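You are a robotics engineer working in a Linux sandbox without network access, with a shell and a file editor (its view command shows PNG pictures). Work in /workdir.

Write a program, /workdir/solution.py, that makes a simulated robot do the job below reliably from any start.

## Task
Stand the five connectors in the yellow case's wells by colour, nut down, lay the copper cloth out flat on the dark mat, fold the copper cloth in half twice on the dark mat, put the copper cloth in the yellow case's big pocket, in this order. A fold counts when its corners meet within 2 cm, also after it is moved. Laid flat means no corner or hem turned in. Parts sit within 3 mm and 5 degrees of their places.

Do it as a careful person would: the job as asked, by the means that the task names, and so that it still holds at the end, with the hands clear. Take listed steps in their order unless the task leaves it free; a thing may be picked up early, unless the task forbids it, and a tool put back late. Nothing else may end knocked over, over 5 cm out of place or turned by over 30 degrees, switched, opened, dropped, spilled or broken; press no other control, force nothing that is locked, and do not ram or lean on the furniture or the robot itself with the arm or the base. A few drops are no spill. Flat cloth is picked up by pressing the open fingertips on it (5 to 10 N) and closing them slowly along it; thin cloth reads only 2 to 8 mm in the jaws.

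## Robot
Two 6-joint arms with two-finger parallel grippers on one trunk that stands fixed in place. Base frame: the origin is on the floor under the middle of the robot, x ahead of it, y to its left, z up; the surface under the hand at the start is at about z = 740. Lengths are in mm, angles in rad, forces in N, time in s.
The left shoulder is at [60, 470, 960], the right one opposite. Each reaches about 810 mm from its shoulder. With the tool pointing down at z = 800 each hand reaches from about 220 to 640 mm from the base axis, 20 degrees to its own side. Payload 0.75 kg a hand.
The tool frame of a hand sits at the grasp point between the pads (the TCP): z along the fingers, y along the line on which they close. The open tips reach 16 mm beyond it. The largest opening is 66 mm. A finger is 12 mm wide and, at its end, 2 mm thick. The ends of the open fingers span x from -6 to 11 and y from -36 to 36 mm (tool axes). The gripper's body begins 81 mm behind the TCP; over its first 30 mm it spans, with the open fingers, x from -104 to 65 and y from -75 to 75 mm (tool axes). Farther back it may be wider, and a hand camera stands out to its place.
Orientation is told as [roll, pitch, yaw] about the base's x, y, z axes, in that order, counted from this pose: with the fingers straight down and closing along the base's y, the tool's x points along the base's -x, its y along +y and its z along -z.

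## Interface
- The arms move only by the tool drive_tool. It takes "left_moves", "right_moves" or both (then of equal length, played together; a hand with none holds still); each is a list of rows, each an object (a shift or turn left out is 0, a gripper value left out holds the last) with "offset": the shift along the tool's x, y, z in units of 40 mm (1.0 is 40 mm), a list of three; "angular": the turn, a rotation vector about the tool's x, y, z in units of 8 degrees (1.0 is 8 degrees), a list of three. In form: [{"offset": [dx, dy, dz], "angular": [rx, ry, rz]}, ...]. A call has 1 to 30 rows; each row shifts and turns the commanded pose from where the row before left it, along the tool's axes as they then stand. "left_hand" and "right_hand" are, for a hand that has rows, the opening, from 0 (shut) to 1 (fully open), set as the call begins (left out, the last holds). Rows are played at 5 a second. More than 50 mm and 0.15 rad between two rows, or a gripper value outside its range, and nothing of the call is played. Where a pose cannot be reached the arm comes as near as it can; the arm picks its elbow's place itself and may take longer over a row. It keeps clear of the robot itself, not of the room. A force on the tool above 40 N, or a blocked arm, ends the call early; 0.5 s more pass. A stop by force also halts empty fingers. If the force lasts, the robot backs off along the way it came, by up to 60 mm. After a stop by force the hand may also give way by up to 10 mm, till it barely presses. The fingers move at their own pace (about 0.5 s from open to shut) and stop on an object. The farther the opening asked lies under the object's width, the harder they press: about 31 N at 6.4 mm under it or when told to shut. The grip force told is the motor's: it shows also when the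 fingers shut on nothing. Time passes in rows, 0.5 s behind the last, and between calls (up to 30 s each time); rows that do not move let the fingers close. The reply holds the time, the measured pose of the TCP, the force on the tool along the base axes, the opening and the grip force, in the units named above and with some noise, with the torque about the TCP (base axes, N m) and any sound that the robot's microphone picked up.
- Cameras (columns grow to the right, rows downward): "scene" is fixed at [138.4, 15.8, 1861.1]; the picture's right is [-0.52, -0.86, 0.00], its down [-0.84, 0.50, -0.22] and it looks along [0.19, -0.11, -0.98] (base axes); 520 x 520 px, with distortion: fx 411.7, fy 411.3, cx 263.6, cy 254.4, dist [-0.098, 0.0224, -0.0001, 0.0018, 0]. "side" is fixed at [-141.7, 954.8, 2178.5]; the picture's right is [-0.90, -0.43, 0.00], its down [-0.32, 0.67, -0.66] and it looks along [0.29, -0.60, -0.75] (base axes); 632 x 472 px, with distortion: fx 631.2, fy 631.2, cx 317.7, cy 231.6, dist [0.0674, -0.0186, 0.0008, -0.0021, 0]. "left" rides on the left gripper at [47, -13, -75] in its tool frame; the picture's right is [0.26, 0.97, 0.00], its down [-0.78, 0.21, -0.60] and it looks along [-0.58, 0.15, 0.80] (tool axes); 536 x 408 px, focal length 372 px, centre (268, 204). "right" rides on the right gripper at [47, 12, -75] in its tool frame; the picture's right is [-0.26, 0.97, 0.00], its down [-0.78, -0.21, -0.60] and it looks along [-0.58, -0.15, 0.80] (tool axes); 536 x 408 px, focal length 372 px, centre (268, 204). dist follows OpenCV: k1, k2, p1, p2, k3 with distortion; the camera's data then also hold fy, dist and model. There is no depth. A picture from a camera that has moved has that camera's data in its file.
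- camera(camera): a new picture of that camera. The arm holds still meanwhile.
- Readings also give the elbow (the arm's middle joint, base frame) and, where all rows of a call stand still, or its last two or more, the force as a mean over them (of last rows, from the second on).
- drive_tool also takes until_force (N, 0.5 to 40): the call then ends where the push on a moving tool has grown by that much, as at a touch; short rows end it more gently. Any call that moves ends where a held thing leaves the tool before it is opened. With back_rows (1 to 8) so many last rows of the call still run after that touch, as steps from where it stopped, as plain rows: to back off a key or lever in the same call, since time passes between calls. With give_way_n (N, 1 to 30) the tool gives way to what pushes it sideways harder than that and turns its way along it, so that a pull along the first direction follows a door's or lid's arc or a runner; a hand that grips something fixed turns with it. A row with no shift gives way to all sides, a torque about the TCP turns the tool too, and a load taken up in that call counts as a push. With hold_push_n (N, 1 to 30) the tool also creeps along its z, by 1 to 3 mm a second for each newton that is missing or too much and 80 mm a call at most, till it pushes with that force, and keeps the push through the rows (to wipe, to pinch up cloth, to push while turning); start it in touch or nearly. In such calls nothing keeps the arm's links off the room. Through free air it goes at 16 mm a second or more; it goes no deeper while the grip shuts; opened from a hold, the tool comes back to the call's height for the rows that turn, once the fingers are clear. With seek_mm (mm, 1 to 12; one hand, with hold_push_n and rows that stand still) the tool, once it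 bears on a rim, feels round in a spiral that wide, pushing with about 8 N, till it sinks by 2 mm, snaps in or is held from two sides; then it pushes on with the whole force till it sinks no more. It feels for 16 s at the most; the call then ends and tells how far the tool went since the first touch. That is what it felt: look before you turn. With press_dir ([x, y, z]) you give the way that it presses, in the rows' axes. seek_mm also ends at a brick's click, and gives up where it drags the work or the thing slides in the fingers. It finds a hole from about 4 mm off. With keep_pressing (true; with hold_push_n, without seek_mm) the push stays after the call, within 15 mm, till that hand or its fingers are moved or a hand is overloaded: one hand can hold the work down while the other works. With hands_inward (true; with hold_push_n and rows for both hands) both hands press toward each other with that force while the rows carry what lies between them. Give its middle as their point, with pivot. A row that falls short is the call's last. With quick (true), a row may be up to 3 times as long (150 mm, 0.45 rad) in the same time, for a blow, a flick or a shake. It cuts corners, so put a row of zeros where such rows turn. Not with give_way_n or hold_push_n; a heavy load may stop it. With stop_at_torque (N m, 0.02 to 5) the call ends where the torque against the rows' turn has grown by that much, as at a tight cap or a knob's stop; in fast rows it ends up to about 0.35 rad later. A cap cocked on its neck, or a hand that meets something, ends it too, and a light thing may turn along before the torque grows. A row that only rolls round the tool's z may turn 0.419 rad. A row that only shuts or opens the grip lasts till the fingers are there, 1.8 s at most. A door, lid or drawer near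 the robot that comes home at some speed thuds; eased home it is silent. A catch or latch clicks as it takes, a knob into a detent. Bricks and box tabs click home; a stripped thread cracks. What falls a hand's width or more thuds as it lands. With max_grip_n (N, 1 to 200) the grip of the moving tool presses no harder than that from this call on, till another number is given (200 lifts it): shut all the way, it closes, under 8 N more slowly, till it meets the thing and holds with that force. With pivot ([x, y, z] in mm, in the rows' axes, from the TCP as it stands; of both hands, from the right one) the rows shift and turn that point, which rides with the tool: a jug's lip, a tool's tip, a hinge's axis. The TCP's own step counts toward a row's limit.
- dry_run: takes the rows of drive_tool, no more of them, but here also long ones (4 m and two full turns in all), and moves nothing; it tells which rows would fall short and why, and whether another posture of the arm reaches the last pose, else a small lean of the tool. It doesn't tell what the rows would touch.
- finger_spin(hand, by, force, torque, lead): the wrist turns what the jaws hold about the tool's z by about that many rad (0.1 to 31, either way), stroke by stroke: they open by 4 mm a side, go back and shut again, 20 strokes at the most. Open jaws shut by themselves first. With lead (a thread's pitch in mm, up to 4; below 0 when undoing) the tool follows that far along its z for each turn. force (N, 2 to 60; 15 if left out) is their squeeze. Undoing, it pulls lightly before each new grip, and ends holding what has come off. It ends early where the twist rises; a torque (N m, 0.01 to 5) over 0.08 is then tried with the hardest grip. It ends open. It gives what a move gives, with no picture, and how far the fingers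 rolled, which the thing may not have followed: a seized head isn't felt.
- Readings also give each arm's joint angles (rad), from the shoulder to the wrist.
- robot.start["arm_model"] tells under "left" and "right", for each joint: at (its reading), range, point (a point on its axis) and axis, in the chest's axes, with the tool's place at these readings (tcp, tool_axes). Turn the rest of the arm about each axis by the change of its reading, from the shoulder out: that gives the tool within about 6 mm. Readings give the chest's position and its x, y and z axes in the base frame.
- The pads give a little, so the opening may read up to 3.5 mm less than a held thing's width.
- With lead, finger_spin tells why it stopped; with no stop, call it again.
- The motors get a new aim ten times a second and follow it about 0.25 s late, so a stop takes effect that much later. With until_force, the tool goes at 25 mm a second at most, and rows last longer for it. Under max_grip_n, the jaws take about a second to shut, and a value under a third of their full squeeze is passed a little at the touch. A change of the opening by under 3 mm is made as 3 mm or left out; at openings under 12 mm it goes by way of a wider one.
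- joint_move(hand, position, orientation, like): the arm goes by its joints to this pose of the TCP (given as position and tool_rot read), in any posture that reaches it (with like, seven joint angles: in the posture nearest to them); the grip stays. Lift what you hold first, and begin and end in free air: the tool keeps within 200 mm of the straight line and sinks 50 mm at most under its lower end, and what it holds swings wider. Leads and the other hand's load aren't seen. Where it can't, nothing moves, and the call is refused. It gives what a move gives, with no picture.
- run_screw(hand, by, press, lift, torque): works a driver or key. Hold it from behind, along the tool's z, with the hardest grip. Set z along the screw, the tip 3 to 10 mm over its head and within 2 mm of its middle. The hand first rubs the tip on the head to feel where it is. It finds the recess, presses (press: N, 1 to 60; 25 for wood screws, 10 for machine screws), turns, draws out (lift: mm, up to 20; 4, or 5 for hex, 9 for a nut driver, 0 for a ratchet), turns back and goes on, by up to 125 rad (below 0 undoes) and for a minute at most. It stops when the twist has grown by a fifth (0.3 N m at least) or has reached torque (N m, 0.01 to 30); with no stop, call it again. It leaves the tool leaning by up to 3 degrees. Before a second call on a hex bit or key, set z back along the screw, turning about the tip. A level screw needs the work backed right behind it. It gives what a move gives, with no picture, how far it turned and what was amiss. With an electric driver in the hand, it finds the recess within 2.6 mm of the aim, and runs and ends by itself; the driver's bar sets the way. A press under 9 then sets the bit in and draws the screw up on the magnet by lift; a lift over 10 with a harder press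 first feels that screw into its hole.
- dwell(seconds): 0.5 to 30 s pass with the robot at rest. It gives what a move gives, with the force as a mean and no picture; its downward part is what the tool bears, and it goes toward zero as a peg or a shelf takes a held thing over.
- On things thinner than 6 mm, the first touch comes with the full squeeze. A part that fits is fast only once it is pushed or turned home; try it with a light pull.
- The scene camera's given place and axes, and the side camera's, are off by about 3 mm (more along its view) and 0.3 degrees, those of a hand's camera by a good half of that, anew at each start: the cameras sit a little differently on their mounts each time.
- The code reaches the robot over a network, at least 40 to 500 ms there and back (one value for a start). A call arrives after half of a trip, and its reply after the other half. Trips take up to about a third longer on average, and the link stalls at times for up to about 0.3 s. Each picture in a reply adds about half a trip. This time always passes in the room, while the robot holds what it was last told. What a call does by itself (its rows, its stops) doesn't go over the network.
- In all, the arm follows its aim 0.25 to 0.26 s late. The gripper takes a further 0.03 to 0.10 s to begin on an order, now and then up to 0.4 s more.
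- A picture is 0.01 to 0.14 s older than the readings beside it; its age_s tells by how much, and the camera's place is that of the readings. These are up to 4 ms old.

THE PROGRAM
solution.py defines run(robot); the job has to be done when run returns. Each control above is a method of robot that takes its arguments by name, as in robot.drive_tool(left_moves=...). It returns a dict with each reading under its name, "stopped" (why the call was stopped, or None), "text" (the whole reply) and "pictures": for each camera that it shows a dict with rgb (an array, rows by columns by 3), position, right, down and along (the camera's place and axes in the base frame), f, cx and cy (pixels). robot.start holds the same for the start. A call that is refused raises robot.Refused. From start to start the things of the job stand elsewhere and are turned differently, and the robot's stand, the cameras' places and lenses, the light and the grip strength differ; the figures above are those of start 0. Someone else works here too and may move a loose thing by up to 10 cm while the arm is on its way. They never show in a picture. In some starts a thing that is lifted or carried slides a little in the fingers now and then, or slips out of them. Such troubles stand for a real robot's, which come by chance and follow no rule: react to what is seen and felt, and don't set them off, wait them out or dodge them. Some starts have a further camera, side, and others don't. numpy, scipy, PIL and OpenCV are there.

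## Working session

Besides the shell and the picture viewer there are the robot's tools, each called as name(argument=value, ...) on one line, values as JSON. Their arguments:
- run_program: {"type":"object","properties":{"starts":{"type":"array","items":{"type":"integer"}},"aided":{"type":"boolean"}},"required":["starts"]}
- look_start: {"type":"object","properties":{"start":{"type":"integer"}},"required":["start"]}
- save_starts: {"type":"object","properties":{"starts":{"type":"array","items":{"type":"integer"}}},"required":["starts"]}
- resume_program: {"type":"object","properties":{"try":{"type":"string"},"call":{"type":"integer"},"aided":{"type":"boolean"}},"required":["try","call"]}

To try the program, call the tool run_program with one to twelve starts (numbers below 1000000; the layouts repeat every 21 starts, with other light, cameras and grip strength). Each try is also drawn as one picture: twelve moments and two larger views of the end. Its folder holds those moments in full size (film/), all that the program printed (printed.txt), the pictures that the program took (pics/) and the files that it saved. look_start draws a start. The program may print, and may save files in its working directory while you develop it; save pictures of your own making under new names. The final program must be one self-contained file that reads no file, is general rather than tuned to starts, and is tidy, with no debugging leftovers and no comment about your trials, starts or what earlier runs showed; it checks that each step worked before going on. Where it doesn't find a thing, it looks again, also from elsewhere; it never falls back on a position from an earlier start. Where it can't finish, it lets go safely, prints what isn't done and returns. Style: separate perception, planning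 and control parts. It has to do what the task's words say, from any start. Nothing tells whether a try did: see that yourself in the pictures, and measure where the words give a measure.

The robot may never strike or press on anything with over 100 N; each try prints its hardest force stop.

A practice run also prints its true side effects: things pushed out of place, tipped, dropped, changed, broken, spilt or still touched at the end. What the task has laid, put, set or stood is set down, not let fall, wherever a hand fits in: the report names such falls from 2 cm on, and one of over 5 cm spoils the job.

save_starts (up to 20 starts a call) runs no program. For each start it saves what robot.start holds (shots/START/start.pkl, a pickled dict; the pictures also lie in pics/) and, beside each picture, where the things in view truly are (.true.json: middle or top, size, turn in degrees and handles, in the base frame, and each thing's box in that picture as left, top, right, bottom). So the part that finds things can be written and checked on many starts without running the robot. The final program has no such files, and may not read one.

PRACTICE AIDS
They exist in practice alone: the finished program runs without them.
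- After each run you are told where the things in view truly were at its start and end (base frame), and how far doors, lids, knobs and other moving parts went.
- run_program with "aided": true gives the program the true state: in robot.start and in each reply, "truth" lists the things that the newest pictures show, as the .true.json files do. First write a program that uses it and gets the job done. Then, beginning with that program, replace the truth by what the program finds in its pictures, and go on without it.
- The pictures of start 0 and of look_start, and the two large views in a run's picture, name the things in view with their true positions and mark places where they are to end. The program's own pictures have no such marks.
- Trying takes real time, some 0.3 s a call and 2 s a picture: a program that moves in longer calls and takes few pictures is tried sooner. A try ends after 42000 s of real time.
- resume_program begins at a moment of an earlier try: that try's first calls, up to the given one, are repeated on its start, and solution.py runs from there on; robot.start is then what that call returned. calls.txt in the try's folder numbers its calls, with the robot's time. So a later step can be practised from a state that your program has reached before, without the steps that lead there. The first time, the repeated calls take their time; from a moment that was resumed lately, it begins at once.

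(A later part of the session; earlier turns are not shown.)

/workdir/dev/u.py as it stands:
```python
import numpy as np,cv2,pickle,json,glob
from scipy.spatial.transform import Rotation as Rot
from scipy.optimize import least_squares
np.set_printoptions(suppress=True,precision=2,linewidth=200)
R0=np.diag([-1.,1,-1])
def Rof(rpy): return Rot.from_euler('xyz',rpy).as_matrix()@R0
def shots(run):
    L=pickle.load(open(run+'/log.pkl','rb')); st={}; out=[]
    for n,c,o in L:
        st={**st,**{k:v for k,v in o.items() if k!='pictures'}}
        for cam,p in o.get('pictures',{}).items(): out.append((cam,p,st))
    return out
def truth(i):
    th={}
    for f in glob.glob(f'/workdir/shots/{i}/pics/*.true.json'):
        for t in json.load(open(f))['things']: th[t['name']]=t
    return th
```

```bash
cd /workdir; cat src/10_geometry* src/20_vision*
```

```text
"""Packs a range test kit: five connectors into their wells, then the copper cloth,
spread out and folded twice on the mat, into the big pocket.

Parts: geometry, perception, planning, control, and the job that ties them together.
Lengths are in mm, angles in rad. A pose is [x, y, z, yaw, lean_x, lean_y]: the place of
the TCP, the heading of the hand, and the way and angle by which the fingers lean.
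"""
import itertools

import cv2
import numpy as np
from scipy import ndimage
from scipy.optimize import least_squares
from scipy.spatial.transform import Rotation

# ======================================================================================
# Geometry
# ======================================================================================

HANDS = ("left", "right")
UP = np.array([0.0, 0.0, 1.0])
FINGERS_DOWN = np.diag([-1.0, 1.0, -1.0])
TIP = 16.0
FINGER_HALF = 6.0
FULL_GAP = 66.0
DEG = np.pi / 180

TABLE_Z = 740.0
MAT_Z = 742.0
MAT_HALF = 205.0
CASE_HALF = np.array([145.0, 113.0])
CASE_RIM_Z = 774.0
POCKET_MIDDLE = np.array([30.5, 0.0])
POCKET_HALF = np.array([111.5, 110.0])
POCKET_Z = 744.0
RING_Z = 772.7
RING_OUTER = 17.5
RING_INNER = 12.3
WELL_FLOOR_Z = 750.0
CLOTH_SIDE = 320.0
WELLS = {"green": (-113.1, -87.05), "white": (-113.1, -43.95), "blue": (-113.1, 3.1),
         "orange": (-113.1, 44.15), "red": (-113.1, 85.15)}
SQUARE = np.array([[-1.0, -1.0], [1.0, -1.0], [1.0, 1.0], [-1.0, 1.0]])


def norm(v):
    return np.linalg.norm(v, axis=-1)


def unit(v):
    v = np.asarray(v, float)
    return v / np.maximum(norm(v), 1e-9)[..., None]


def wrap(angle, period=2 * np.pi):
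    return (angle + period / 2) % period - period / 2


def heading(v):
    return np.arctan2(v[1], v[0])


def way(angle):
    return np.array([np.cos(angle), np.sin(angle)])


def left_of(v):
    return np.stack([-v[..., 1], v[..., 0]], -1)


def turned(v, angle):
    return np.cos(angle) * v + np.sin(angle) * left_of(v)


def at_height(xy, z):
    xy = np.asarray(xy, float)[..., :2]
    return np.concatenate([xy, np.broadcast_to(z, xy.shape[:-1])[..., None]], -1)


def placed(place, points):
    """Points of a thing that stands at place = [x, y, yaw], in the base frame."""
    c, s = way(place[2])
    out = np.array(points, float)
    out[..., :2] = out[..., :2] @ np.array([[c, s], [-s, c]]) + place[:2]
    return out


def unplaced(place, points):
    c, s = way(place[2])
    return (np.asarray(points, float)[..., :2] - place[:2]) @ np.array([[c, -s], [s, c]])


def turn(rotvec):
    return cv2.Rodrigues(np.asarray(rotvec, float))[0]


def rotvec_of(matrix):
    return Rotation.from_matrix(matrix).as_rotvec()


def frame(rotation, origin):
    out = np.eye(4)
    out[:3, :3], out[:3, 3] = rotation, origin
    return out


def twist(x):
    return frame(turn(x[:3]), x[3:6])


def twist_of(transform):
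    return np.r_[rotvec_of(transform[:3, :3]), transform[:3, 3]]


def steps_through(frames):
    """The twists that lead from each frame to the next."""
    return [twist_of(np.linalg.inv(a) @ b) for a, b in zip(frames, frames[1:])]


def moved(transform, points):
    return np.asarray(points, float) @ transform[:3, :3].T + transform[:3, 3]


def pose(xy, z, yaw=0.0, lean=(0.0, 0.0)):
    return np.array([xy[0], xy[1], z, yaw, lean[0], lean[1]], float)


def raised(p, dz):
    return p + np.array([0, 0, dz, 0, 0, 0])


def frame_of(p):
    return frame(turn([p[5], -p[4], 0.0]) @ turn(p[3] * UP) @ FINGERS_DOWN, p[:3])


def pose_of(transform, near_yaw):
    fingers = transform[:3, 2]
    lean = unit(fingers[:2]) * np.arccos(np.clip(-fingers[2], -1, 1))
    upright = turn([-lean[1], lean[0], 0.0]) @ transform[:3, :3]
    yaw = near_yaw + wrap(heading(-upright[:2, 0]) - near_yaw)
    return pose(transform[:2, 3], transform[2, 3], yaw, lean)


def backed(p, distance):
    """The pose drawn back along its fingers."""
    return np.r_[p[:3] - distance * frame_of(p)[:3, 2], p[3:]]


def withdrawn(p, distance):
    """The pose drawn back along its pads, as steeply as they allow."""
    closing = frame_of(p)[:3, 1]
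    return np.r_[p[:3] + distance * unit(UP - closing[2] * closing), p[3:]]


def by_tips(p):
    """The pose that puts the fingertips, not the TCP, at the place of p."""
    return backed(p, TIP)


def support_z(xy, mat, case):
    """The height of what a small thing would rest on there."""
    on_case = unplaced(case, xy)
    if (np.abs(on_case - POCKET_MIDDLE) < POCKET_HALF).all():
        return POCKET_Z
    if (np.abs(on_case) < CASE_HALF).all():
        return RING_Z
    return MAT_Z if (np.abs(unplaced(mat, xy)) < MAT_HALF).all() else TABLE_Z


def most_lean_ahead(tips, yaw):
    """How far the fingers may lean along x there before the gripper nears the robot's plate."""
    return (tips[0] - 244 - 13 * abs(np.sin(yaw)) + 0.6 * max(0.0, tips[2] - 765)) / 103


class Setback(Exception):
    """A step did not work out; the job looks again and decides how to go on."""


class Arm:
    """Kinematics of one arm, and the errors by which it differs from its readings.

    errors: six joint offsets, a shift of the shoulder, a twist of the camera on its mount.
    """

    JOINTS = [0, 1, 3, 4, 5, 6]
    ERROR_SPREAD = np.array([0.03, 0.02, 0.02, 0.06, 0.04, 0.06, 8, 8, 6,
                             0.004, 0.004, 0.004, 2, 2, 2])

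    def __init__(self, model, chest):
        def pick(key):
            return np.array(model[key], float)[self.JOINTS]

        self.zero, self.limits = pick("at"), pick("range")
        self.axes, self.points = unit(pick("axis")), pick("point") + chest
        axes = Rotation.from_matrix(np.array(model["tool_axes"]).T).as_matrix()
        self.tool = frame(axes, np.array(model["tcp"]) + chest)
        self.shoulder = self.points[1]
        self.hand_length = norm(self.points[4] - self.tool[:3, 3])
        self.span = norm(self.points[2] - self.points[1]) + norm(self.points[4] - self.points[2])
        self.roll_sign = np.sign(self.axes[5] @ self.tool[:3, 2])
        self.errors = np.zeros(15)

    def chain(self, q):
        """Tool frame at the joint angles q, and the joints' axes and points there."""
        rotation, shift = np.eye(3), np.zeros(3)
        axes, points = np.empty((6, 3)), np.empty((6, 3))
        for j in range(6):
            axes[j], points[j] = rotation @ self.axes[j], rotation @ self.points[j] + shift
            rotation = rotation @ turn(self.axes[j] * (q[j] - self.zero[j]))
            shift = points[j] - rotation @ self.points[j]
        return frame(rotation, shift) @ self.tool, axes, points

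    def correction(self, q, errors=None):
        """Takes a frame on the hand from where it is read to where it truly is."""
        errors = self.errors if errors is None else errors
        out = self.chain(q + errors[:6])[0] @ np.linalg.inv(self.chain(q)[0])
        out[:3, 3] += errors[6:9]
        return out

    def true_camera(self, q, read_frame, errors=None):
        errors = self.errors if errors is None else errors
        return self.correction(q, errors) @ read_frame @ twist(errors[9:])

    def bearing(self, xy):
        return heading(np.asarray(xy)[:2] - self.shoulder[:2])

    def joints_for(self, p, margin=0.06):
        """Joint readings at which the tool truly has the pose p; None if out of reach."""
        goal = frame_of(p)
        goal[:3, 3] -= self.errors[6:9]
        wrist = goal[:3, 3] - self.hand_length * goal[:3, 2]
        if norm(wrist - self.shoulder) > self.span - 40 * margin - 1:
            return None
        bearing = self.bearing(wrist)
        q = np.array([bearing * self.axes[0, 2], 0.1, 1.7, 0.0, 1.2,
                      wrap(bearing - p[3]) * self.roll_sign])
        for _ in range(40):
            now, axes, points = self.chain(q)
            miss = np.r_[(goal[:3, 3] - now[:3, 3]) / 300, rotvec_of(goal[:3, :3] @ now[:3, :3].T)]
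            if norm(miss) < 2e-4:
                q = q - self.errors[:6]
                inside = (q > self.limits[:, 0] + margin) & (q < self.limits[:, 1] - margin)
                return q if inside.all() and q[4] > 0.12 else None
            jacobian = np.vstack([np.cross(axes, now[:3, 3] - points).T / 300, axes.T])
            step = np.linalg.solve(jacobian.T @ jacobian + 1e-5 * np.eye(6), jacobian.T @ miss)
            q = q + step * min(1.0, 0.5 / np.abs(step).max())
        return None

    def slack(self, p):
        """How much farther the arm could stretch in that pose."""
        return self.span - norm(moved(frame_of(p), -self.hand_length * UP) - self.errors[6:9] - self.shoulder)

    def takes(self, p):
        """Whether the arm has the pose with room to spare, off the robot's own plate and with the wrist bent."""
        tips = moved(frame_of(p), TIP * UP)
        if self.slack(p) < 14 or p[4] > most_lean_ahead(tips, p[3]) + 1e-6:
            return False
        q = self.joints_for(p)
        return q is not None and q[4] > 0.22 and abs(q[3]) < 1.5

    def reaching(self, xy, z, yaw, lean=(0.0, 0.0)):
        """A pose with the fingertips there, as near to that yaw and lean as the arm allows."""
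        bearing = self.bearing(xy)
        for turn_share, lean_share in itertools.product((1.0, 0.8, 0.5, 0.0), np.linspace(1, 0, 13)):
            facing = bearing + turn_share * (yaw - bearing)
            for more in np.arange(0, 1.35, 0.03):
                leaning = lean_share * np.asarray(lean) + more * way(bearing)
                leaning[0] = min(leaning[0], most_lean_ahead(at_height(xy, z), facing))
                p = by_tips(pose(xy, z, facing, leaning))
                if self.takes(p):
                    return p
                if self.slack(p) > 60:
                    break
        raise Setback("a place is out of reach")


# ======================================================================================
# Perception: pictures, colours and the landmarks (mat and case)
# ======================================================================================

SLATE, WOOD, YELLOW, RED, ORANGE, BLUE, GREEN, COPPER, WHITE, DARK, UNSEEN = range(11)
SLATE_CHROMA = (-0.10, -0.10)
# What the labels look like, as log(red / green) and log(green / blue).
SAMPLES = [(SLATE, SLATE_CHROMA), (WOOD, (0.27, 0.42)), (COPPER, (0.50, 0.48)),
           (YELLOW, (0.24, 1.25)), (YELLOW, (0.22, 1.9)), (RED, (1.30, 0.05)), (RED, (1.35, 0.6)),
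           (ORANGE, (0.78, 0.95)), (ORANGE, (0.8, 1.4)), (ORANGE, (0.85, 2.0)),
           (BLUE, (-0.70, -0.70)), (BLUE, (-0.35, -0.62)), (GREEN, (-0.95, 0.55)), (GREEN, (-0.6, 1.0))]
LEAST_CONTRAST = 0.15
COLOUR = {"green": GREEN, "white": WHITE, "blue": BLUE, "orange": ORANGE, "red": RED}


def any_of(*labels):
    return sum(1 << k for k in set(labels))


def none_of(*labels):
    return any_of(*range(UNSEEN)) & ~any_of(*labels)


class View:
    """A picture with its camera. tone is the colour cast and the mat's brightness in it."""

    def __init__(self, picture, tone=None):
        self.rgb = picture["rgb"].astype(np.float32)
        self.logs = np.log(cv2.GaussianBlur(self.rgb, (0, 0), 0.7) + 4)
        self.focal = np.array([picture["f"], picture.get("fy", picture["f"])])
        self.centre = np.array([picture["cx"], picture["cy"]]) - 0.5
        self.lens = np.array(picture.get("dist", np.zeros(5)), float)
        axes = np.array([picture["right"], picture["down"], picture["along"]]).T
        self.read_frame = frame(Rotation.from_matrix(axes).as_matrix(), picture["position"])
        self.frame = self.read_frame
        self.joints = self.tool = None
        self.set_tone((0.0, 0.0, 65.0) if tone is None else tone)

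    def set_tone(self, tone):
        self.tone = tone
        logs = self.logs
        self.chroma = logs[..., :2] - logs[..., 1:] - np.float32(tone[:2])
        self.light = (np.exp(logs.max(-1)) - 4) / np.float32(tone[2])
        a, b = self.chroma[..., 0], self.chroma[..., 1]
        nearest = np.argmin([(a - p) ** 2 + (b - q) ** 2 for _, (p, q) in SAMPLES], 0)
        labels = np.array([label for label, _ in SAMPLES], np.uint8)[nearest]
        labels[(labels == SLATE) & (self.light > 1.6)] = WHITE
        labels[self.light < np.where(np.isin(labels, (RED, BLUE, GREEN)), 0.35, 0.56)] = DARK
        self.labels = labels

    @property
    def eye(self):
        return self.frame[:3, 3]

    def project(self, points, camera=None):
        camera = self.frame if camera is None else camera
        local = (np.asarray(points, float) - camera[:3, 3]) @ camera[:3, :3]
        flat = np.clip(local[..., :2] / np.maximum(local[..., 2:], 1e-3), -3, 3)
        if self.lens.any():
            k1, k2, p1, p2, k3 = self.lens
            x, y = flat[..., 0], flat[..., 1]
            r = np.minimum(x * x + y * y, 1.2)
            gain = 1 + r * (k1 + r * (k2 + r * k3))
            flat = np.stack([x * gain + 2 * p1 * x * y + p2 * (r + 2 * x * x),
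                             y * gain + 2 * p2 * x * y + p1 * (r + 2 * y * y)], -1)
        return flat * self.focal + self.centre

    def rays(self, pixels):
        flat = (np.asarray(pixels, float) - self.centre) / self.focal
        if self.lens.any() and flat.size:
            flat = cv2.undistortPoints(flat.reshape(-1, 1, 2), np.eye(3), self.lens).reshape(flat.shape)
        return at_height(flat, 1.0) @ self.frame[:3, :3].T

    def on_plane(self, pixels, z):
        rays = self.rays(pixels)
        return self.eye + rays * ((z - self.eye[2]) / np.minimum(rays[..., 2:], -1e-3))

    def pick(self, image, pixels, outside):
        """Values of an image of this view at the nearest pixels."""
        rows, columns = image.shape[:2]
        x, y = np.rint(pixels[..., 0]).astype(int), np.rint(pixels[..., 1]).astype(int)
        values = image[np.clip(y, 0, rows - 1), np.clip(x, 0, columns - 1)]
        values[(x < 0) | (x >= columns) | (y < 0) | (y >= rows)] = outside
        return values

    def shows(self, pixels, label_sets):
        return (label_sets >> self.pick(self.labels, pixels, UNSEEN).astype(int)) & 1 > 0

    def contrast(self, pixels, others):
        return norm(self.pick(self.logs, pixels, 0) - self.pick(self.logs, others, 0))

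    def sample(self, image, pixels):
        return cv2.remap(image, pixels.astype(np.float32), None, cv2.INTER_LINEAR,
                         borderMode=cv2.BORDER_REPLICATE)

    def tone_on(self, mat):
        """Colour cast and brightness as the mat shows them; None if too little of it shows."""
        grid = np.mgrid[-170:171:10, -170:171:10].reshape(2, -1).T
        pixels = self.project(at_height(placed(mat, grid), MAT_Z))
        pixels = pixels[self.shows(pixels, any_of(SLATE))]
        if len(pixels) < 150:
            return None
        cast = np.median(self.pick(self.chroma, pixels, 0), 0) - SLATE_CHROMA + self.tone[:2]
        return (*cast, np.percentile(self.pick(self.light, pixels, 0), 65) * self.tone[2])


class Outline:
    """Points on edges, with the ways outward and along, and the colours on either side."""

    def __init__(self, points, outward, along, inside, outside, rim=False):
        self.points, self.outward, self.along = points, outward, along
        self.inside, self.outside, self.rim = (np.broadcast_to(part, len(points))
                                               for part in (inside, outside, rim))

    @staticmethod
    def level(points, outward, *sides):
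        return Outline(points, at_height(outward, 0.0), at_height(left_of(outward), 0.0), *sides)

    @staticmethod
    def box(half, z, count, *sides):
        along = np.linspace(0.04, 0.96, count)[:, None]
        corners = SQUARE * half
        ends = list(zip(corners, np.roll(corners, -1, 0)))
        points = np.vstack([a + along * (b - a) for a, b in ends])
        outward = np.repeat([-left_of(unit(b - a)) for a, b in ends], count, 0)
        return Outline.level(at_height(points, z), outward, *sides)

    @staticmethod
    def circle(middle, radius, z, count, *sides):
        outward = way(np.arange(count) * 2 * np.pi / count).T
        return Outline.level(at_height(np.array(middle) + radius * outward, z), outward, *sides)

    def parts(self):
        return self.points, self.outward, self.along, self.inside, self.outside, self.rim

    def __add__(self, other):
        return Outline(*(np.concatenate(pair) for pair in zip(self.parts(), other.parts())))

    def __getitem__(self, which):
        return Outline(*(part[which] for part in self.parts()))

    def moved(self, transform):
        rotation = transform[:3, :3].T
        return Outline(moved(transform, self.points), self.outward @ rotation, self.along @ rotation,
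                       *self.parts()[3:])

    def at(self, place):
        return self.moved(twist(np.r_[0, 0, place[2], place[:2], 0]))

    def usable(self, view):
        """False where a rim's own wall shows behind it, or a point lies behind the camera."""
        to_eye = view.eye - self.points
        facing = (to_eye * self.outward).sum(1) > -5
        return ~(self.rim & facing) & (to_eye @ view.frame[:3, 2] < -20)

    def in_view(self, view, camera=None):
        """Pixels of the points, and the outward normals in the picture."""
        pixels = view.project(self.points, camera)
        along = view.project(self.points + self.along, camera) - pixels
        outward = view.project(self.points + self.outward, camera) - pixels
        normals = left_of(unit(along))
        return pixels, normals * np.sign((normals * outward).sum(1))[:, None]

    def find(self, view, reach, camera=None):
        """Searches across each edge. Gives which were found, their pixels and their normals."""
        pixels, normals = self.in_view(view, camera)
        steps = np.arange(-reach - 3, reach + 3.01, 0.5)
        line = pixels[:, None] + steps[None, :, None] * normals[:, None]
        colours = view.sample(view.rgb, line)
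        slope = np.pad(norm(colours[:, 2:] - colours[:, :-2]), ((0, 0), (1, 1)))
        fits = np.pad(view.shows(line, self.inside[:, None])[:, :-10]
                      & view.shows(line, self.outside[:, None])[:, 10:], ((0, 0), (5, 5)))
        nearest = steps[np.where(fits, np.abs(steps), np.inf).argmin(1)]
        peak = np.where(fits & (np.abs(steps - nearest[:, None]) < 4), slope, -1).argmax(1)
        window = np.clip(peak, 3, len(steps) - 4)[:, None] + np.arange(-3, 4)
        weights = np.take_along_axis(slope, window, 1)
        weights = np.maximum(weights - 0.3 * weights[:, 3:4], 0) + 1e-9
        shift = (weights * steps[window]).sum(1) / weights.sum(1)
        pixels = pixels + shift[:, None] * normals
        sharp = view.contrast(pixels - 2 * normals, pixels + 2 * normals) > LEAST_CONTRAST
        return fits.any(1) & sharp & self.usable(view), pixels, normals

    def agreeing(self, view):
        """Which of the points lie on an edge with their colours."""
        found, pixels, _ = self.find(view, 3)
        return found & (norm(pixels - view.project(self.points)) < 1.6)

    def shares(self, view, shifts, width):
        """For each shift, the share of points that then have their colours width mm to either side."""
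        inner, outer = (view.project(self.points + side * self.outward + shifts[:, None])
                        for side in (-width, width))
        fits = view.shows(inner, self.inside) & view.shows(outer, self.outside)
        return (fits & (view.contrast(inner, outer) > 1.5 * LEAST_CONTRAST) & self.usable(view)).mean(1)

    def best_shift(self, view, reach, step):
        """The level shift under which most points find their colours, and their share."""
        shifts = at_height(np.mgrid[-reach:reach + 0.1:step, -reach:reach + 0.1:step].reshape(2, -1).T, 0.0)
        shares = self.shares(view, shifts, step)
        return shifts[(shares - 1e-4 * norm(shifts)).argmax()], shares.max()


def case_outline():
    outline = Outline.box(CASE_HALF, CASE_RIM_Z, 30, any_of(YELLOW), any_of(WOOD, SLATE), True)
    for name, middle in WELLS.items():
        ring, foam = any_of(COLOUR[name]), any_of(SLATE, DARK)
        outline += Outline.circle(middle, RING_OUTER, RING_Z, 20, ring, foam)
        outline += Outline.circle(middle, RING_INNER, RING_Z, 12, foam, ring)
    return outline


MAT_OUTLINE = Outline.box(MAT_HALF, MAT_Z, 40, any_of(SLATE), any_of(WOOD))
CASE_OUTLINE = case_outline()


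def fit_outline(view, model, start, spread, reaches):
    """Fits x so that model(x) = (outline, camera frame) lies on the picture's edges.

    Gives x and the matches (which points, their pixels, their normals), or None.
    """
    x = np.array(start, float)
    for reach in reaches:
        outline, camera = model(x)
        found, pixels, normals = outline.find(view, reach, camera)
        if found.sum() < 15:
            return None
        slack = reach / 5

        def misses(y):
            outline, camera = model(y)
            off = view.project(outline.points[found], camera) - pixels[found]
            off = (off * normals[found]).sum(1) / slack
            return np.r_[0.5 * np.sign(off) * np.sqrt(np.log1p(off ** 2)), (y - start) / spread]

        x = least_squares(misses, x, x_scale=spread, max_nfev=15).x
    return x, (found, pixels[found], normals[found])


def best_camera_turn(view, outline, reach):
    """The turn of the camera, within reach, under which most of the outline finds its colours."""
    outline = outline[outline.usable(view)]
    pixels, normals = outline.in_view(view)
    rays = [view.rays(pixels + side * 5 * normals) for side in (-1, 1)]
    tilts = np.arange(-reach, reach + 1e-6, 0.9 * DEG)
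    best, best_score = np.zeros(3), -np.inf
    for rotvec in itertools.product(tilts, tilts, np.linspace(-reach, reach, 5) * 0.6):
        camera = view.frame @ frame(turn(rotvec), np.zeros(3))
        inner, outer = (view.project(view.eye + 100 * r, camera) for r in rays)
        score = (view.shows(inner, outline.inside) & view.shows(outer, outline.outside)).sum()
        if score - 40 * norm(rotvec) > best_score:
            best, best_score = np.array(rotvec), score - 40 * norm(rotvec)
    return best


def match_landmarks(view, outline, doubt):
    """Finds the landmarks' edges in a picture whose camera is known to within doubt (rad)."""
    start = np.r_[best_camera_turn(view, outline, doubt), 0, 0, 0]
    spread = np.array([0.05, 0.05, 0.05, 10, 10, 10])
    fit = fit_outline(view, lambda x: (outline, view.frame @ twist(x)), start, spread,
                      (20, 10, 5, 3))
    return fit and fit[1]


class Plan:
    """A grid of square cells on the table, for maps seen from above."""

    def __init__(self, low, high, cell):
        self.low, self.cell = np.array(low, float), cell
        xs, ys = (np.arange(a, b, cell) for a, b in zip(low, high))
        self.xy = np.stack(np.meshgrid(xs, ys), -1)
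        self.shape = self.xy.shape[:2]

    def to_cells(self, xy):
        return (np.asarray(xy, float)[..., :2] - self.low) / self.cell

    def to_xy(self, cells):
        return np.asarray(cells, float) * self.cell + self.low

    def holds(self, xy):
        cells = self.to_cells(xy)
        return ((cells >= 0) & (cells <= np.array(self.shape[::-1]) - 1)).all(-1)

    def labels(self, view, z):
        return view.pick(view.labels, view.project(at_height(self.xy, z)), UNSEEN)


BENCH = Plan((100, -850), (900, 750), 5.0)


def best_place(layers, yaws):
    """Where a pattern fits the bench best. Each layer is (map, points, weight)."""
    best, best_score, radius = None, -np.inf, 70
    for yaw in yaws:
        score = np.zeros(BENCH.shape, np.float32)
        for image, points, weight in layers:
            cells = np.rint(placed(np.r_[0, 0, yaw], points) / BENCH.cell).astype(int) + radius
            kernel = np.zeros((2 * radius + 1,) * 2, np.float32)
            np.add.at(kernel, (cells[:, 1], cells[:, 0]), weight / len(points))
            score += cv2.filter2D(image.astype(np.float32), -1, kernel, borderType=cv2.BORDER_CONSTANT)
        if score.max() > best_score:
            best, best_score = np.r_[BENCH.xy.reshape(-1, 2)[score.argmax()], yaw], score.max()
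    return best, best_score


def filled_box(half, middle=(0, 0)):
    return np.mgrid[-half[0]:half[0]:5, -half[1]:half[1]:5].reshape(2, -1).T + 2.5 + middle


def refine_place(view, outline, place, reaches=(6, 4, 2.5)):
    fit = fit_outline(view, lambda x: (outline.at(x), view.frame), place,
                      np.array([20, 20, 0.1]), reaches)
    return fit and fit[0]


def find_mat(view):
    labels = BENCH.labels(view, MAT_Z)
    border = Outline.box(MAT_HALF + 8, MAT_Z, 80, 0, 0).points[:, :2]
    inner = filled_box((MAT_HALF, MAT_HALF))
    place, score = best_place([(labels == SLATE, inner, 1.0), (labels == WOOD, inner, -3.0),
                               (labels == WOOD, border, 1.0)], np.arange(-45, 45, 3) * DEG)
    return refine_place(view, MAT_OUTLINE, place) if score > 0.8 else None


def find_case(view):
    labels = BENCH.labels(view, RING_Z)
    layers = [(labels == YELLOW, filled_box(POCKET_HALF, POCKET_MIDDLE), 1.0),
              (labels == WOOD, filled_box(CASE_HALF), -2.0),
              (labels == YELLOW, filled_box((25, 105), (-113, 0)), -0.5)]
    for name, middle in WELLS.items():
        ring = Outline.circle(middle, 15, 0, 16, 0, 0).points[:, :2]
        layers.append((labels == COLOUR[name], ring, 0.15))
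    place, score = best_place(layers, np.arange(-180, 180, 6) * DEG)
    return refine_place(view, CASE_OUTLINE, place) if score > 0.5 else None


def case_near(view, guess):
    """The case's place from a close look at its wells; None if it isn't near the guess."""
    shift, _ = CASE_OUTLINE.at(guess).best_shift(view, 12, 1.5)
    fit = fit_outline(view, lambda x: (CASE_OUTLINE.at(x), view.frame), guess + shift,
                      np.array([20, 20, 0.03]), (10, 5, 3))
    if fit and (CASE_OUTLINE.at(fit[0]).agreeing(view) & ~CASE_OUTLINE.rim).sum() >= 16:
        return fit[0]
    return None


class Survey:
    """Fits the arms' errors, the scene camera's and the landmarks' places to all pictures."""

    def __init__(self, arms, mat, case):
        self.arms, self.mat, self.case = arms, mat, case
        self.scene_twist = np.zeros(6)
        self.records = []

    def outline(self, mat=None, case=None):
        return (MAT_OUTLINE.at(self.mat if mat is None else mat)
                + CASE_OUTLINE.at(self.case if case is None else case))

    def add(self, camera, view, doubt):
        matches = match_landmarks(view, self.outline(), doubt)
        if matches:
            self.records.append((camera, view, matches))
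        return bool(matches)

    def solve(self):
        spread = np.r_[Arm.ERROR_SPREAD, Arm.ERROR_SPREAD, 0.005, 0.005, 0.005, 3, 3, 6,
                       [300, 300, 1] * 2]
        prior = np.r_[np.zeros(36), self.mat, self.case]
        now = np.r_[self.arms["left"].errors, self.arms["right"].errors, self.scene_twist,
                    self.mat, self.case]
        own = {"left": np.arange(15), "right": np.arange(15, 30), "scene": np.arange(30, 36)}

        def misses(record, x):
            camera, view, (found, pixels, normals) = record
            if camera == "scene":
                where = view.read_frame @ twist(x[own[camera]])
            else:
                where = self.arms[camera].true_camera(view.joints, view.read_frame, x[own[camera]])
            points = np.vstack([placed(x[36:39], MAT_OUTLINE.points), placed(x[39:], CASE_OUTLINE.points)])
            return ((view.project(points[found], where) - pixels) * normals).sum(1)

        for slack in (8.0, 3.0, 1.0, 1.0):
            normal, gradient = np.eye(42), (now - prior) / spread
            for record in self.records:
                miss = misses(record, now)
                free = np.r_[own[record[0]], 36:42]
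                jacobian = np.zeros((len(miss), 42))
                for k in free:
                    jacobian[:, k] = (misses(record, now + 1e-4 * spread * np.eye(42)[k]) - miss) / 1e-4
                weights = 0.2 / (1 + (miss / slack) ** 2)
                normal += jacobian.T @ (weights[:, None] * jacobian)
                gradient += jacobian.T @ (weights * miss)
            now = now - spread * np.linalg.solve(normal, gradient)
        self.arms["left"].errors, self.arms["right"].errors = now[:15], now[15:30]
        self.scene_twist, self.mat, self.case = now[30:36], now[36:39], now[39:]
```

```bash
cd /workdir; cat src/40_planning* src/50_control* src/60_survey*; cat dev/lib.py dev/t101.py dev/t95.py
```

```text
# ======================================================================================
# Planning
# ======================================================================================

def finger_room(p, gap, posts):
    """The least distance from the fingers, which widen upward, to posts [x, y, top, radius]."""
    x, y, z = moved(np.linalg.inv(frame_of(p)), posts[:, :3]).T
    rise = np.maximum(TIP - z, 0)
    beside = np.maximum(np.abs(x) - 10 - 0.3 * rise, 0)
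    behind = np.maximum(np.abs(y) - gap / 2 - 3 - 0.22 * rise, np.maximum(gap / 2 - np.abs(y), -5))
    room = np.where(beside > 0, np.hypot(beside, np.maximum(behind, 0)), behind) - posts[:, 3]
    return np.min(room[z < TIP + 3], initial=100.0)


def roomiest(arm, poses, gap, posts, dislike):
    """Of the poses that the arm has, also higher up, the one that leaves the fingers most room; or None."""
    for p in sorted(poses, key=lambda p: dislike(p) - min(finger_room(p, gap, posts), 16)):
        if arm.takes(p) and arm.joints_for(raised(p, 90)) is not None:
            return p
    return None


def standing_grip(arm, connector, foot, gap, posts):
    """The pose that takes a standing connector from above. Near the robot's plate it leans inward."""
    bearing, z = arm.bearing(foot), foot[2] + connector.grip_height
    poses = []
    for yaw in bearing + np.arange(-100, 101, 5) * DEG:
        lean = min(0.0, 1.2 * most_lean_ahead(at_height(foot, z - TIP), yaw) - 0.02) / max(np.cos(yaw), 0.1)
        poses += [pose(foot, z, yaw, lean * way(yaw))] * int(lean > -0.62)
    return roomiest(arm, poses, gap, posts, lambda p: 2 * abs(p[3] - bearing) + 20 * norm(p[4:]))


def lying_grip(arm, connector, where, gap, posts, leans):
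    """The pose that takes a lying connector across its body, leaning toward its nut by one of the leans."""
    middle, nutward = connector.middle(where), unit(-where[:2, 2])
    bearing = arm.bearing(middle)
    poses = []
    for way_round, lean, roll, aside in itertools.product((1, -1), leans, (0, -0.2, 0.2), range(-6, 7, 2)):
        if way_round * lean > -0.5:
            yaw = bearing + wrap(heading(way_round * nutward) - bearing)
            z = middle[2] - connector.radius + 2.5 + FINGER_HALF * abs(np.sin(lean)) + gap / 2 * abs(roll)
            across = left_of(nutward)
            poses.append(by_tips(pose(middle[:2] + aside * across, z, yaw, lean * nutward + roll * across)))

    def dislike(p):
        off = moved(np.linalg.inv(frame_of(p)), middle)
        return abs(p[3] - bearing) + 0.3 * abs(off[1]) + 20 * abs(p[4:] @ left_of(nutward)) + 3 * abs(p[4:] @ nutward)

    return roomiest(arm, poses, gap, posts, dislike)


def holding_poses(arm, held, where, height=0.0):
    """Poses that bring a held thing into that frame, turned any way about the vertical through it at that height."""
    pivot = frame(np.eye(3), moved(where, height * UP))
    return [pose_of(pivot @ twist(np.r_[yaw * UP, 0, 0, 0]) @ np.linalg.inv(pivot) @ where @ np.linalg.inv(held),
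                    arm.bearing(pivot[:2, 3])) for yaw in np.arange(0, 360, 5) * DEG]


def resting_pose(arm, connector, held, where, posts):
    """The pose that sets a held connector down in that frame, turned so that a lying one is across the arm's line."""
    bearing = arm.bearing(connector.middle(where))
    poses = [p for p in holding_poses(arm, held, where, connector.side_height) if abs(p[3] - bearing) < 2.3]

    def dislike(p):
        nutward = -(frame_of(p) @ held)[:2, 2]
        return 0.2 * abs(p[3] - bearing) - min(arm.slack(p), 70) / 20 - 2 * nutward @ way(bearing - 1.2)

    return roomiest(arm, poses, 0.0, posts, dislike)


def low_path(start, end, posts):
    """A way for a connector's foot, round the posts if that lets it stay lower. Gives its turning point and height."""
    def height(via):
        points = np.vstack([np.linspace(start, via, 30), np.linspace(via, end, 30)])
        near = norm(posts[:, None, :2] - points).min(1) < posts[:, 3] + 28
        return max(CASE_RIM_Z, posts[near, 2].max(initial=0.0)) + 18

    vias = [(start + end) / 2] + [end + (-50, dy) for dy in (0, -30, 30)] + [end + (55, dy) for dy in (0, -60, 60)]
    via = min(vias, key=lambda via: height(via) + 0.03 * (norm(via - start) + norm(end - via)))
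    return via, height(via)


def pinch_pose(arm, tip, z, depth, tilt=0.0, liked_lean=0.0):
    """Fingers that close on the tip's outward line, depth mm inside it, the outer one lower by tilt.

    Both fingertips have to bear, so the hand may only lean across that line, on which it then
    sets their lower edges. Where that is not enough to reach, the line is turned.
    """
    xy = tip.xy - depth * tip.outward
    bearing = arm.bearing(xy)
    swing = wrap(heading(tip.outward) + np.pi / 2 - bearing, np.pi)
    for share in np.arange(1, -0.01, -0.05):
        yaw = bearing + share * swing
        closing = left_of(way(yaw)) * np.sign(left_of(way(yaw)) @ tip.outward)
        for lean in sorted(np.arange(-0.36, 0.76, 0.03), key=lambda lean: abs(lean - liked_lean)):
            edge = FINGER_HALF * np.clip(lean / 0.1, -1, 1)
            p = by_tips(pose(xy + edge * way(yaw), z + edge * np.sin(lean), yaw, lean * way(yaw) - tilt * closing))
            if arm.takes(p) and arm.joints_for(raised(p, 55)) is not None:
                return p
    return None


def ridge_pose(arm, spot, z, liked_lean):
    """Fingers that close across the spot's outward line, and so raise a ridge along it."""
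    return pinch_pose(arm, Tip(spot.xy, left_of(spot.outward)), z, 0.0, liked_lean=liked_lean)


def pinch_cost(arm, tip):
    """How awkward the tip is for this arm, in rad of leaning and turning."""
    p = pinch_pose(arm, tip, MAT_Z, 11)
    if p is None:
        return np.inf
    return norm(p[4:]) + 2 * abs(way(p[3]) @ tip.outward)


def share_out(arms, tips):
    """Gives two tips to the hands. Returns how awkward that is, and which hand takes which."""
    spots = dict(zip(HANDS, sorted(tips, key=lambda tip: -tip.xy[1])))
    across = unit(spots["left"].xy - spots["right"].xy)[1]
    return sum(pinch_cost(arms[hand], spots[hand]) for hand in HANDS) + 1 - across, spots


def turns_over(spots, shape):
    """Whether cloth that is lifted by these tips and drawn toward the robot lands on its other face."""
    return left_of(spots["left"].xy - spots["right"].xy) @ (shape.middle - spots["right"].xy) > 0


def best_edge(arms, pairs, shape):
    """Of pairs of neighbouring corners, the one to lay the cloth by. Turning it over undoes curls."""
    def cost(pair):
        awkward, spots = share_out(arms, pair)
        return 10 * awkward + pair[0].flaw + pair[1].flaw - 10 * turns_over(spots, shape)

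    return share_out(arms, min(pairs, key=cost))[1]


def best_tip(arm, shape):
    """The tip of a heap that looks most like a free corner; None if the arm reaches none."""
    costs = {tip: tip.flaw + 8 * pinch_cost(arm, tip) + 0.1 * tip.xy.sum() for tip in shape.tips()[:6]}
    return min((tip for tip in costs if np.isfinite(costs[tip])), key=costs.get, default=None)


MOST_DENT = 13.0
# How blunt the corners may look, from the near right on: to need no smoothing, and to pass after it.
NEAT_CORNERS, FLAT_CORNERS = (9, 5, 5, 9), (9, 7, 7, 9)


def turned_in(corners, limits):
    """Where those corners are bent that are blunter than their limits."""
    return [Tip(tip.inside(tip.flaw + 4).xy, tip.outward, flaw=tip.flaw + 4)
            for tip, limit in zip(corners, limits) if tip.flaw > limit]


def cloth_place(mat):
    """Where the middle of the flat cloth should be: on the mat, and in good reach of both hands."""
    return np.array([np.clip(432, mat[0] - 32, mat[0] + 25), mat[1] + 19])


def strip_place(mat):
    """Where the middle of the first fold should be: on the mat, and with room for both hands side by side."""
    return np.array([469.0, np.clip(-20, mat[1] - 34, mat[1] + 34)])


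def hangs_over(shape, mat):
    """Whether the cloth reaches the bench's near edge, which runs just outside the mat."""
    return shape.points[:, 0].min() < mat[0] - MAT_HALF - 34


def is_square(shape):
    """Whether all of the cloth lies open, but for its corners."""
    corners = shape.frame()
    hems_whole = all(norm(corners - dent.xy).min() < 45 for dent in shape.dents(MOST_DENT))
    return shape.share > 0.94 and side_lengths(corners).min() > CLOTH_SIDE - 16 and hems_whole


def lies_ready(shape, mat):
    """Whether the open cloth lies on the mat, straight and in reach."""
    corners = shape.frame()
    askew = heading(corners[1] + corners[2] - corners[0] - corners[3])
    return (np.abs(unplaced(mat, corners)).max() < MAT_HALF + 2 and abs(askew) < 10 * DEG
            and norm(shape.middle - cloth_place(mat)) < 35 and corners[:, 0].min() > 240)


def measures(shape, length, width, slack):
    """Whether the cloth fills a rectangle with these sides along x and y. Layers that miss each other lengthen them."""
    corners = shape.frame()
    filled = shape.share * CLOTH_SIDE ** 2 / cv2.contourArea(corners.astype(np.float32))
    excess = side_lengths(corners) - SEEN_WIDER - [length, width] * 2
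    return filled > 0.88 and excess.min() > -32 and excess.max() < slack


def top_shift(stack):
    """How far to draw the packet's top corner: toward the robot, and away from the fold, which gives less."""
    return np.array([np.clip(stack.offset[0] + 2, -30, 0), np.clip(0.7 * (stack.offset[1] - 3), 0, 12)])


def pocket_entry(case):
    """The middle of the pocket's wall on the mat's side, pointing into the pocket."""
    inward = way(case[2] - np.pi / 2)
    return Tip(placed(case, POCKET_MIDDLE) - CASE_HALF[1] * inward, inward)


def packet_place(case):
    """Where the near end of the second fold should lie: in reach, and nearly in line with the pocket."""
    entry, y = pocket_entry(case).xy, -90.0
    return np.array([np.clip(entry[0] - CLOTH_SIDE / 4 - 0.35 * (y - entry[1]), 325, 390), y])


def beyond_pocket(shape, case):
    """How far the cloth reaches beyond the pocket's floor."""
    return (np.abs(unplaced(case, shape.points) - POCKET_MIDDLE) - POCKET_HALF).max()


# ======================================================================================
# Control: the robot's calls, in true poses
# ======================================================================================

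OUT_OF_REACH = "out of reach"


class Rig:
    """Moves the hands and takes pictures, with the arms' errors taken out."""

    MAX_ROWS = 30

    def __init__(self, robot):
        self.robot = robot
        self.readings = {key: value for key, value in robot.start.items() if key != "pictures"}
        chest = np.array(self.readings["chest position"])
        self.arms = {hand: Arm(self.readings["arm_model"][hand], chest) for hand in HANDS}
        self.aims = {hand: self.read_frame(hand) for hand in HANDS}
        self.fixed_cameras = [camera for camera in ("scene", "side") if camera in robot.start.get("pictures", {})]
        self.tones = {}
        self.scene_twist = np.zeros(6)

    def call(self, control, **arguments):
        try:
            reply = getattr(self.robot, control)(**arguments)
        except self.robot.Refused as refusal:
            raise Setback(f"a call was refused: {refusal}") from refusal
        self.readings.update({key: value for key, value in reply.items() if key != "pictures"})
        return reply

    def joints(self, hand):
        return np.array(self.readings[hand + "_joint angles"])[Arm.JOINTS]

    def read_frame(self, hand):
        rotation = Rotation.from_euler("xyz", self.readings[hand + "_tool_rot"]).as_matrix()
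        return frame(rotation @ FINGERS_DOWN, self.readings[hand + "_position"])

    def tool(self, hand):
        return self.arms[hand].correction(self.joints(hand)) @ self.read_frame(hand)

    def pose(self, hand):
        tool = self.tool(hand)
        return pose_of(tool, self.arms[hand].bearing(tool[:3, 3]) - self.joints(hand)[5] * self.arms[hand].roll_sign)

    def lag(self, hand):
        """The twist from where the hand was told to be to where it is."""
        return twist_of(np.linalg.inv(self.aims[hand]) @ self.read_frame(hand))

    def gap(self, hand):
        return self.readings[hand + "_finger_gap"]

    def look(self, camera):
        view = View(self.call("camera", camera=camera)["pictures"][camera], self.tones.get(camera))
        if camera in HANDS:
            view.joints, view.tool, view.gap = self.joints(camera), self.tool(camera), self.gap(camera)
            view.frame = self.arms[camera].true_camera(view.joints, view.read_frame)
        elif camera == "scene":
            view.frame = view.read_frame @ twist(self.scene_twist)
        return view

    def rows(self, hand, poses, start, longest=1.0):
        """Rows that lead from the read frame start through the true poses."""
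        arm, q, rows = self.arms[hand], self.joints(hand), []
        for p in poses:
            solved = arm.joints_for(p, 0.0)
            q = q if solved is None else solved
            goal = np.linalg.inv(arm.correction(q)) @ frame_of(p)
            step = np.linalg.inv(start) @ goal
            shift, rotvec = step[:3, 3], rotvec_of(step[:3, :3])
            shift = shift * min(1.0, longest * 49 / max(norm(shift), 1e-9))
            rotvec = rotvec * min(1.0, longest * 0.148 / max(norm(rotvec), 1e-9))
            rows.append(np.r_[rotvec, shift])
            start = start @ twist(rows[-1])
        return rows

    @staticmethod
    def moves(rows):
        return {hand + "_moves": [{"offset": (s[3:] / 40).tolist(), "angular": (s[:3] / (8 * DEG)).tolist()}
                                  for s in steps] for hand, steps in rows.items()}

    def drive(self, rows, gaps=None, **options):
        """Plays rows (hand: list of twists in the tool's axes). Gives why it stopped, or None."""
        count = len(next(iter(rows.values())))
        for first in range(0, count, self.MAX_ROWS):
            part = {hand: steps[first:first + self.MAX_ROWS] for hand, steps in rows.items()}
            arguments = self.moves(part)
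            if first == 0:
                arguments.update({hand + "_hand": float(gap / FULL_GAP) for hand, gap in (gaps or {}).items()})
            reply = self.call("drive_tool", **arguments, **options)
            stopped = reply["stopped"] or (OUT_OF_REACH if OUT_OF_REACH in reply["text"] else None)
            for hand, steps in part.items():
                for step in steps:
                    self.aims[hand] = self.aims[hand] @ twist(step)
                if stopped or norm(self.lag(hand)[3:]) > 45:
                    self.aims[hand] = self.read_frame(hand)
                elif "hold_push_n" in options:
                    self.aims[hand] = self.aims[hand] @ frame(np.eye(3), self.lag(hand)[5] * UP)
            if stopped:
                return stopped
        return None

    def glide(self, paths, pace=35.0, gaps=None, rest=0, heed=0.2, **options):
        """Leads the hands through their poses (hand: list of poses), pace mm a row.

        heed: the share of the joints' present lag that the way makes up for.
        """
        paths = {hand: [self.pose(hand), *path] for hand, path in paths.items()}
        legs = {hand: list(zip(path, path[1:])) for hand, path in paths.items()}
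        poses = {hand: [] for hand in paths}
        for leg in zip(*legs.values()):
            count = max(max(norm(b[:3] - a[:3]) / pace, norm(b[3:] - a[3:]) / min(0.125, pace / 150))
                        for a, b in leg)
            count = max(1, int(np.ceil(count - 0.2)))
            for hand, (a, b) in zip(paths, leg):
                poses[hand] += [a + (b - a) * (k + 1) / count for k in range(count)]
        for hand in paths:
            self.aims[hand] = self.aims[hand] @ twist(heed * self.lag(hand))
        rows = {hand: self.rows(hand, poses[hand], self.aims[hand]) + [np.zeros(6)] * rest
                for hand in paths}
        return self.drive(rows, gaps, **options)

    def settle(self, goals, **options):
        """A short step to the goals (hand: pose) that makes up for the joints' present lag."""
        stopped = self.glide({hand: [goal] for hand, goal in goals.items()}, pace=5, heed=0.75, **options)
        if stopped and stopped != OUT_OF_REACH:
            raise Setback("the way is blocked")

    def descend(self, goals, heights, offset=raised, **options):
        """Comes down on the goals step by step. The joints keep turning one way, so their lag is steady."""
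        for height in heights:
            self.settle({hand: offset(goal, height) for hand, goal in goals.items()}, **options)

    def slide(self, hand, start, finish, push):
        """Moves the pressing hand from one pose to the other, and makes up for what friction holds back."""
        for _ in range(3):
            frames = [frame_of(p) for p in np.linspace(start, finish, int(norm(finish[:2] - start[:2]) / 10) + 2)]
            self.drive({hand: steps_through(frames)}, hold_push_n=push)
            start = np.r_[self.pose(hand)[:2], finish[2:]]
            if norm(finish[:2] - start[:2]) < 3:
                break

    def still(self, hands, count, gaps=None, **options):
        return self.drive({hand: [np.zeros(6)] * count for hand in hands}, gaps, **options)


# ======================================================================================
# The job
# ======================================================================================

PARK = {"left": pose((170, 690), 1020, 0.6), "right": pose((170, -690), 1020, -0.6)}
OUTLOOK = {"left": pose((260, 220), 1120, -0.4), "right": pose((260, -300), 1120, 0.2)}

# Places from which the hands look at the landmarks: offset, height, yaw, lean (degrees).
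SURVEY_VIEWS = {
    "right": [("case", (-170, 0), 1030, 0, (0, 0)), ("case", (-120, 0), 880, 0, (0, 0)),
              ("case", (-100, 60), 900, -55, (0, 0)), ("case", (-60, -20), 960, 10, (-22, 0)),
              ("case", (-110, -70), 900, 65, (0, 0)), ("mat", (-130, -200), 1000, 45, (0, 0)),
              ("mat", (-110, -60), 900, 130, (10, 15)), ("mat", (-60, -70), 940, 55, (12, 16)),
              ("mat", (60, -120), 890, -40, (20, 15))],
    "left": [("mat", (-160, 140), 1030, -40, (0, 0)), ("mat", (-100, 200), 900, 0, (0, 0)),
             ("mat", (60, 170), 870, 5, (22, -12)), ("mat", (-60, 50), 950, -80, (10, -20)),
             ("mat", (-120, -30), 890, -90, (12, -30)), ("mat", (-110, 130), 890, -140, (0, 0)),
             ("mat", (-130, 150), 880, 100, (0, 0))],
}


class Job:
    """What all steps share: the robot, where the mat and the case are, and how the hands hold the cloth."""

    def __init__(self, robot):
        self.rig = Rig(robot)
        self.mat = self.case = None
        self.touch = np.array([2.0, 2.0])
        self.held = {}

    def clock(self):
        return self.rig.readings["clock"]

    def report(self, text):
        print(f"{self.clock():5.0f} s: {text}")

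    def park(self, *hands):
        """Takes the hands up and out of the fixed cameras' way."""
        rig = self.rig
        paths = {}
        for hand in hands:
            now = rig.pose(hand)
            if norm(now[:3] - PARK[hand][:3]) > 40:
                clear = now if now[2] > 900 else rig.arms[hand].reaching(now[:2], 890, now[3], now[4:])
                paths[hand] = [clear, PARK[hand]]
        if paths and rig.glide(paths, pace=45):
            for hand in [*paths] * 2:
                rig.glide({hand: [PARK[hand]]}, pace=30)

    def overviews(self, free=HANDS):
        """Pictures of the bench from one place after another, with the free hands out of the way."""
        self.park(*free)
        for camera in self.rig.fixed_cameras:
            yield self.rig.look(camera)
        for hand in free:
            self.rig.glide({hand: [OUTLOOK[hand]]}, pace=45, rest=1)
            view = self.rig.look(hand)
            self.park(hand)
            yield view

    def first_seen(self, find, what, free=HANDS):
        for view in self.overviews(free):
            found = find(view)
            if found is not None:
                return found
        raise Setback(f"the {what} is not to be seen")

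    def find_landmarks(self):
        """Finds the mat and the case again, in case they have been moved."""
        scene = next(self.overviews())
        for name, place in (("mat", find_mat(scene)), ("case", find_case(scene))):
            if place is not None and norm(place[:2] - getattr(self, name)[:2]) > 4:
                setattr(self, name, place)

    def learn_tone(self, camera, view):
        """Takes a camera's colour cast from its first good view of the mat."""
        tone = None if camera in self.rig.tones else view.tone_on(self.mat)
        if tone:
            self.rig.tones[camera] = tone
            view.set_tone(tone)

    def survey(self):
        """Finds the mat and the case, and measures each arm's errors against them."""
        rig = self.rig
        self.mat = self.first_seen(find_mat, "mat")
        scene = rig.look("scene")
        self.learn_tone("scene", scene)
        self.case = self.first_seen(find_case, "case")
        survey = Survey(rig.arms, self.mat, self.case)
        survey.add("scene", scene, 0.9 * DEG)
        for hand in HANDS:
            doubt = 9 * DEG
            for landmark, offset, z, yaw, lean in SURVEY_VIEWS[hand]:
                goal = pose(getattr(survey, landmark)[:2] + offset, z, yaw * DEG, np.array(lean) * DEG)
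                if rig.arms[hand].joints_for(goal) is None:
                    continue
                rig.glide({hand: [goal]}, pace=45, rest=1)
                view = rig.look(hand)
                self.learn_tone(hand, view)
                if survey.add(hand, view, doubt):
                    survey.solve()
                    doubt = 2.7 * DEG
            self.park(hand)
        self.mat, self.case, rig.scene_twist = survey.mat, survey.case, survey.scene_twist
import glob,json,pickle,time,sys,os
exec(''.join(open(f).read() for f in sorted(glob.glob('/workdir/src/*.py'))))
from u import truth
np.set_printoptions(suppress=True,precision=2,linewidth=200)
def views(run,only=None):
    run='/workdir/runs/'+run; V=pickle.load(open(run+'/log.pkl','rb'))['views']
    fs=[f for f in sorted(glob.glob(run+'/pics/*.png'),key=lambda f:int(os.path.basename(f).split('_')[0])) if not os.path.basename(f).startswith('000')][-len(V):]
    out=[]
    for f,d in zip(fs,V):
        assert d['camera'] in f,(f,d['camera'])
        if only and not only(d): continue
        p=json.load(open(f[:-4]+'.json')); p['rgb']=cv2.imread(f)[:,:,::-1]; v=View(p,d['tone']); v.frame=d['frame']; v.tool=d['tool']; v.joints=d['joints']; v.gap=d['gap']; v.info=d; v.file=f; v.call=d['call']; v.camera=d['camera']; out.append(v)
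    return out
def state(run,call):
    return pickle.loads(pickle.load(open('/workdir/runs/'+run+'/log.pkl','rb'))['check'][call])
def sheet(ims,cols,name='a'):
    ims=[i if i.ndim==3 else np.dstack([i]*3) for i in ims]; ims=[np.clip(i,0,255).astype(np.uint8) for i in ims]
    H=max(i.shape[0] for i in ims)+2;W=max(i.shape[1] for i in ims)+2
    ims=[np.pad(i,((0,H-i.shape[0]),(0,W-i.shape[1]),(0,0))) for i in ims]
    while len(ims)%cols: ims.append(np.zeros((H,W,3),np.uint8))
    cv2.imwrite(f'/workdir/pics/{name}.png',np.vstack([np.hstack(ims[i:i+cols]) for i in range(0,len(ims),cols)])[:,:,::-1])
def txt(im,s,xy=(3,13)):
    im=np.ascontiguousarray(np.clip(im,0,255).astype(np.uint8)); cv2.putText(im,str(s),xy,0,.45,(255,255,0),1); return im
def ortho(v,plan,z=742):
    return v.sample(v.rgb,v.project(at_height(plan.xy,z)))
def up(im): return np.ascontiguousarray(np.swapaxes(im,0,1)[::-1,::-1])
PAL=np.array([(70,80,100),(150,110,60),(230,200,0),(255,0,0),(255,130,0),(0,60,255),(0,200,0),(255,160,170),(255,255,255),(0,0,0),(90,0,90)],np.uint8)
def crop(im,px,r,s=1):
    o=cv2.getRectSubPix(np.clip(im,0,255).astype(np.uint8),(2*r,2*r),tuple(float(a) for a in px)); return cv2.resize(o,None,fx=s,fy=s,interpolation=cv2.INTER_NEAREST)
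def overlay(v,o,r=75,s=3,centre=None):
    px=v.project(o.points); c=np.rint(px.mean(0) if centre is None else centre); im=crop(v.rgb*1.4,c-.5,r,s); ok=o.agreeing(v)
    for p,k in zip(px,ok): cv2.circle(im,tuple(np.rint((p-c+r+.5)*s-.5).astype(int)),1,(0,255,255) if k else (255,0,255),-1)
    return im
from lib import *
ims=[]
pal=np.array([[60,60,90],[120,80,40],[220,200,0],[255,0,0],[255,128,0],[0,0,255],[0,200,0],[190,100,60],[255,255,255],[0,0,0],[0,0,0]])
for a in sys.argv[1:]:
    s,call=map(int,a.split(':'))
    v=views('073_start%d'%s,lambda d:d['call']==call)[0]
    im=np.ascontiguousarray(np.clip(v.rgb*1.3,0,255).astype(np.uint8)); cv2.putText(im,a,(5,20),0,.6,(255,255,0),2); ims.append(im)
sheet(ims,3)
import sys,pickle,numpy as np
np.set_printoptions(suppress=True,precision=1,linewidth=200)
run=sys.argv[1]; a,b=int(sys.argv[2]),int(sys.argv[3])
for v in pickle.load(open(f'/workdir/runs/{run}/log.pkl','rb'))['views']:
    if a<=v['call']<=b:
        print(v['call'],v['camera'],v['poses']['right'][:3],np.degrees(v['poses']['right'][3:]),'gap',v['gaps']['right'],'|',' '.join('%s%s t%s'%(t['name'][0],t['centre'],t.get('tilt')) for t in v['truth'] if t['name'][0] in sys.argv[4] and 'centre' in t))
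```

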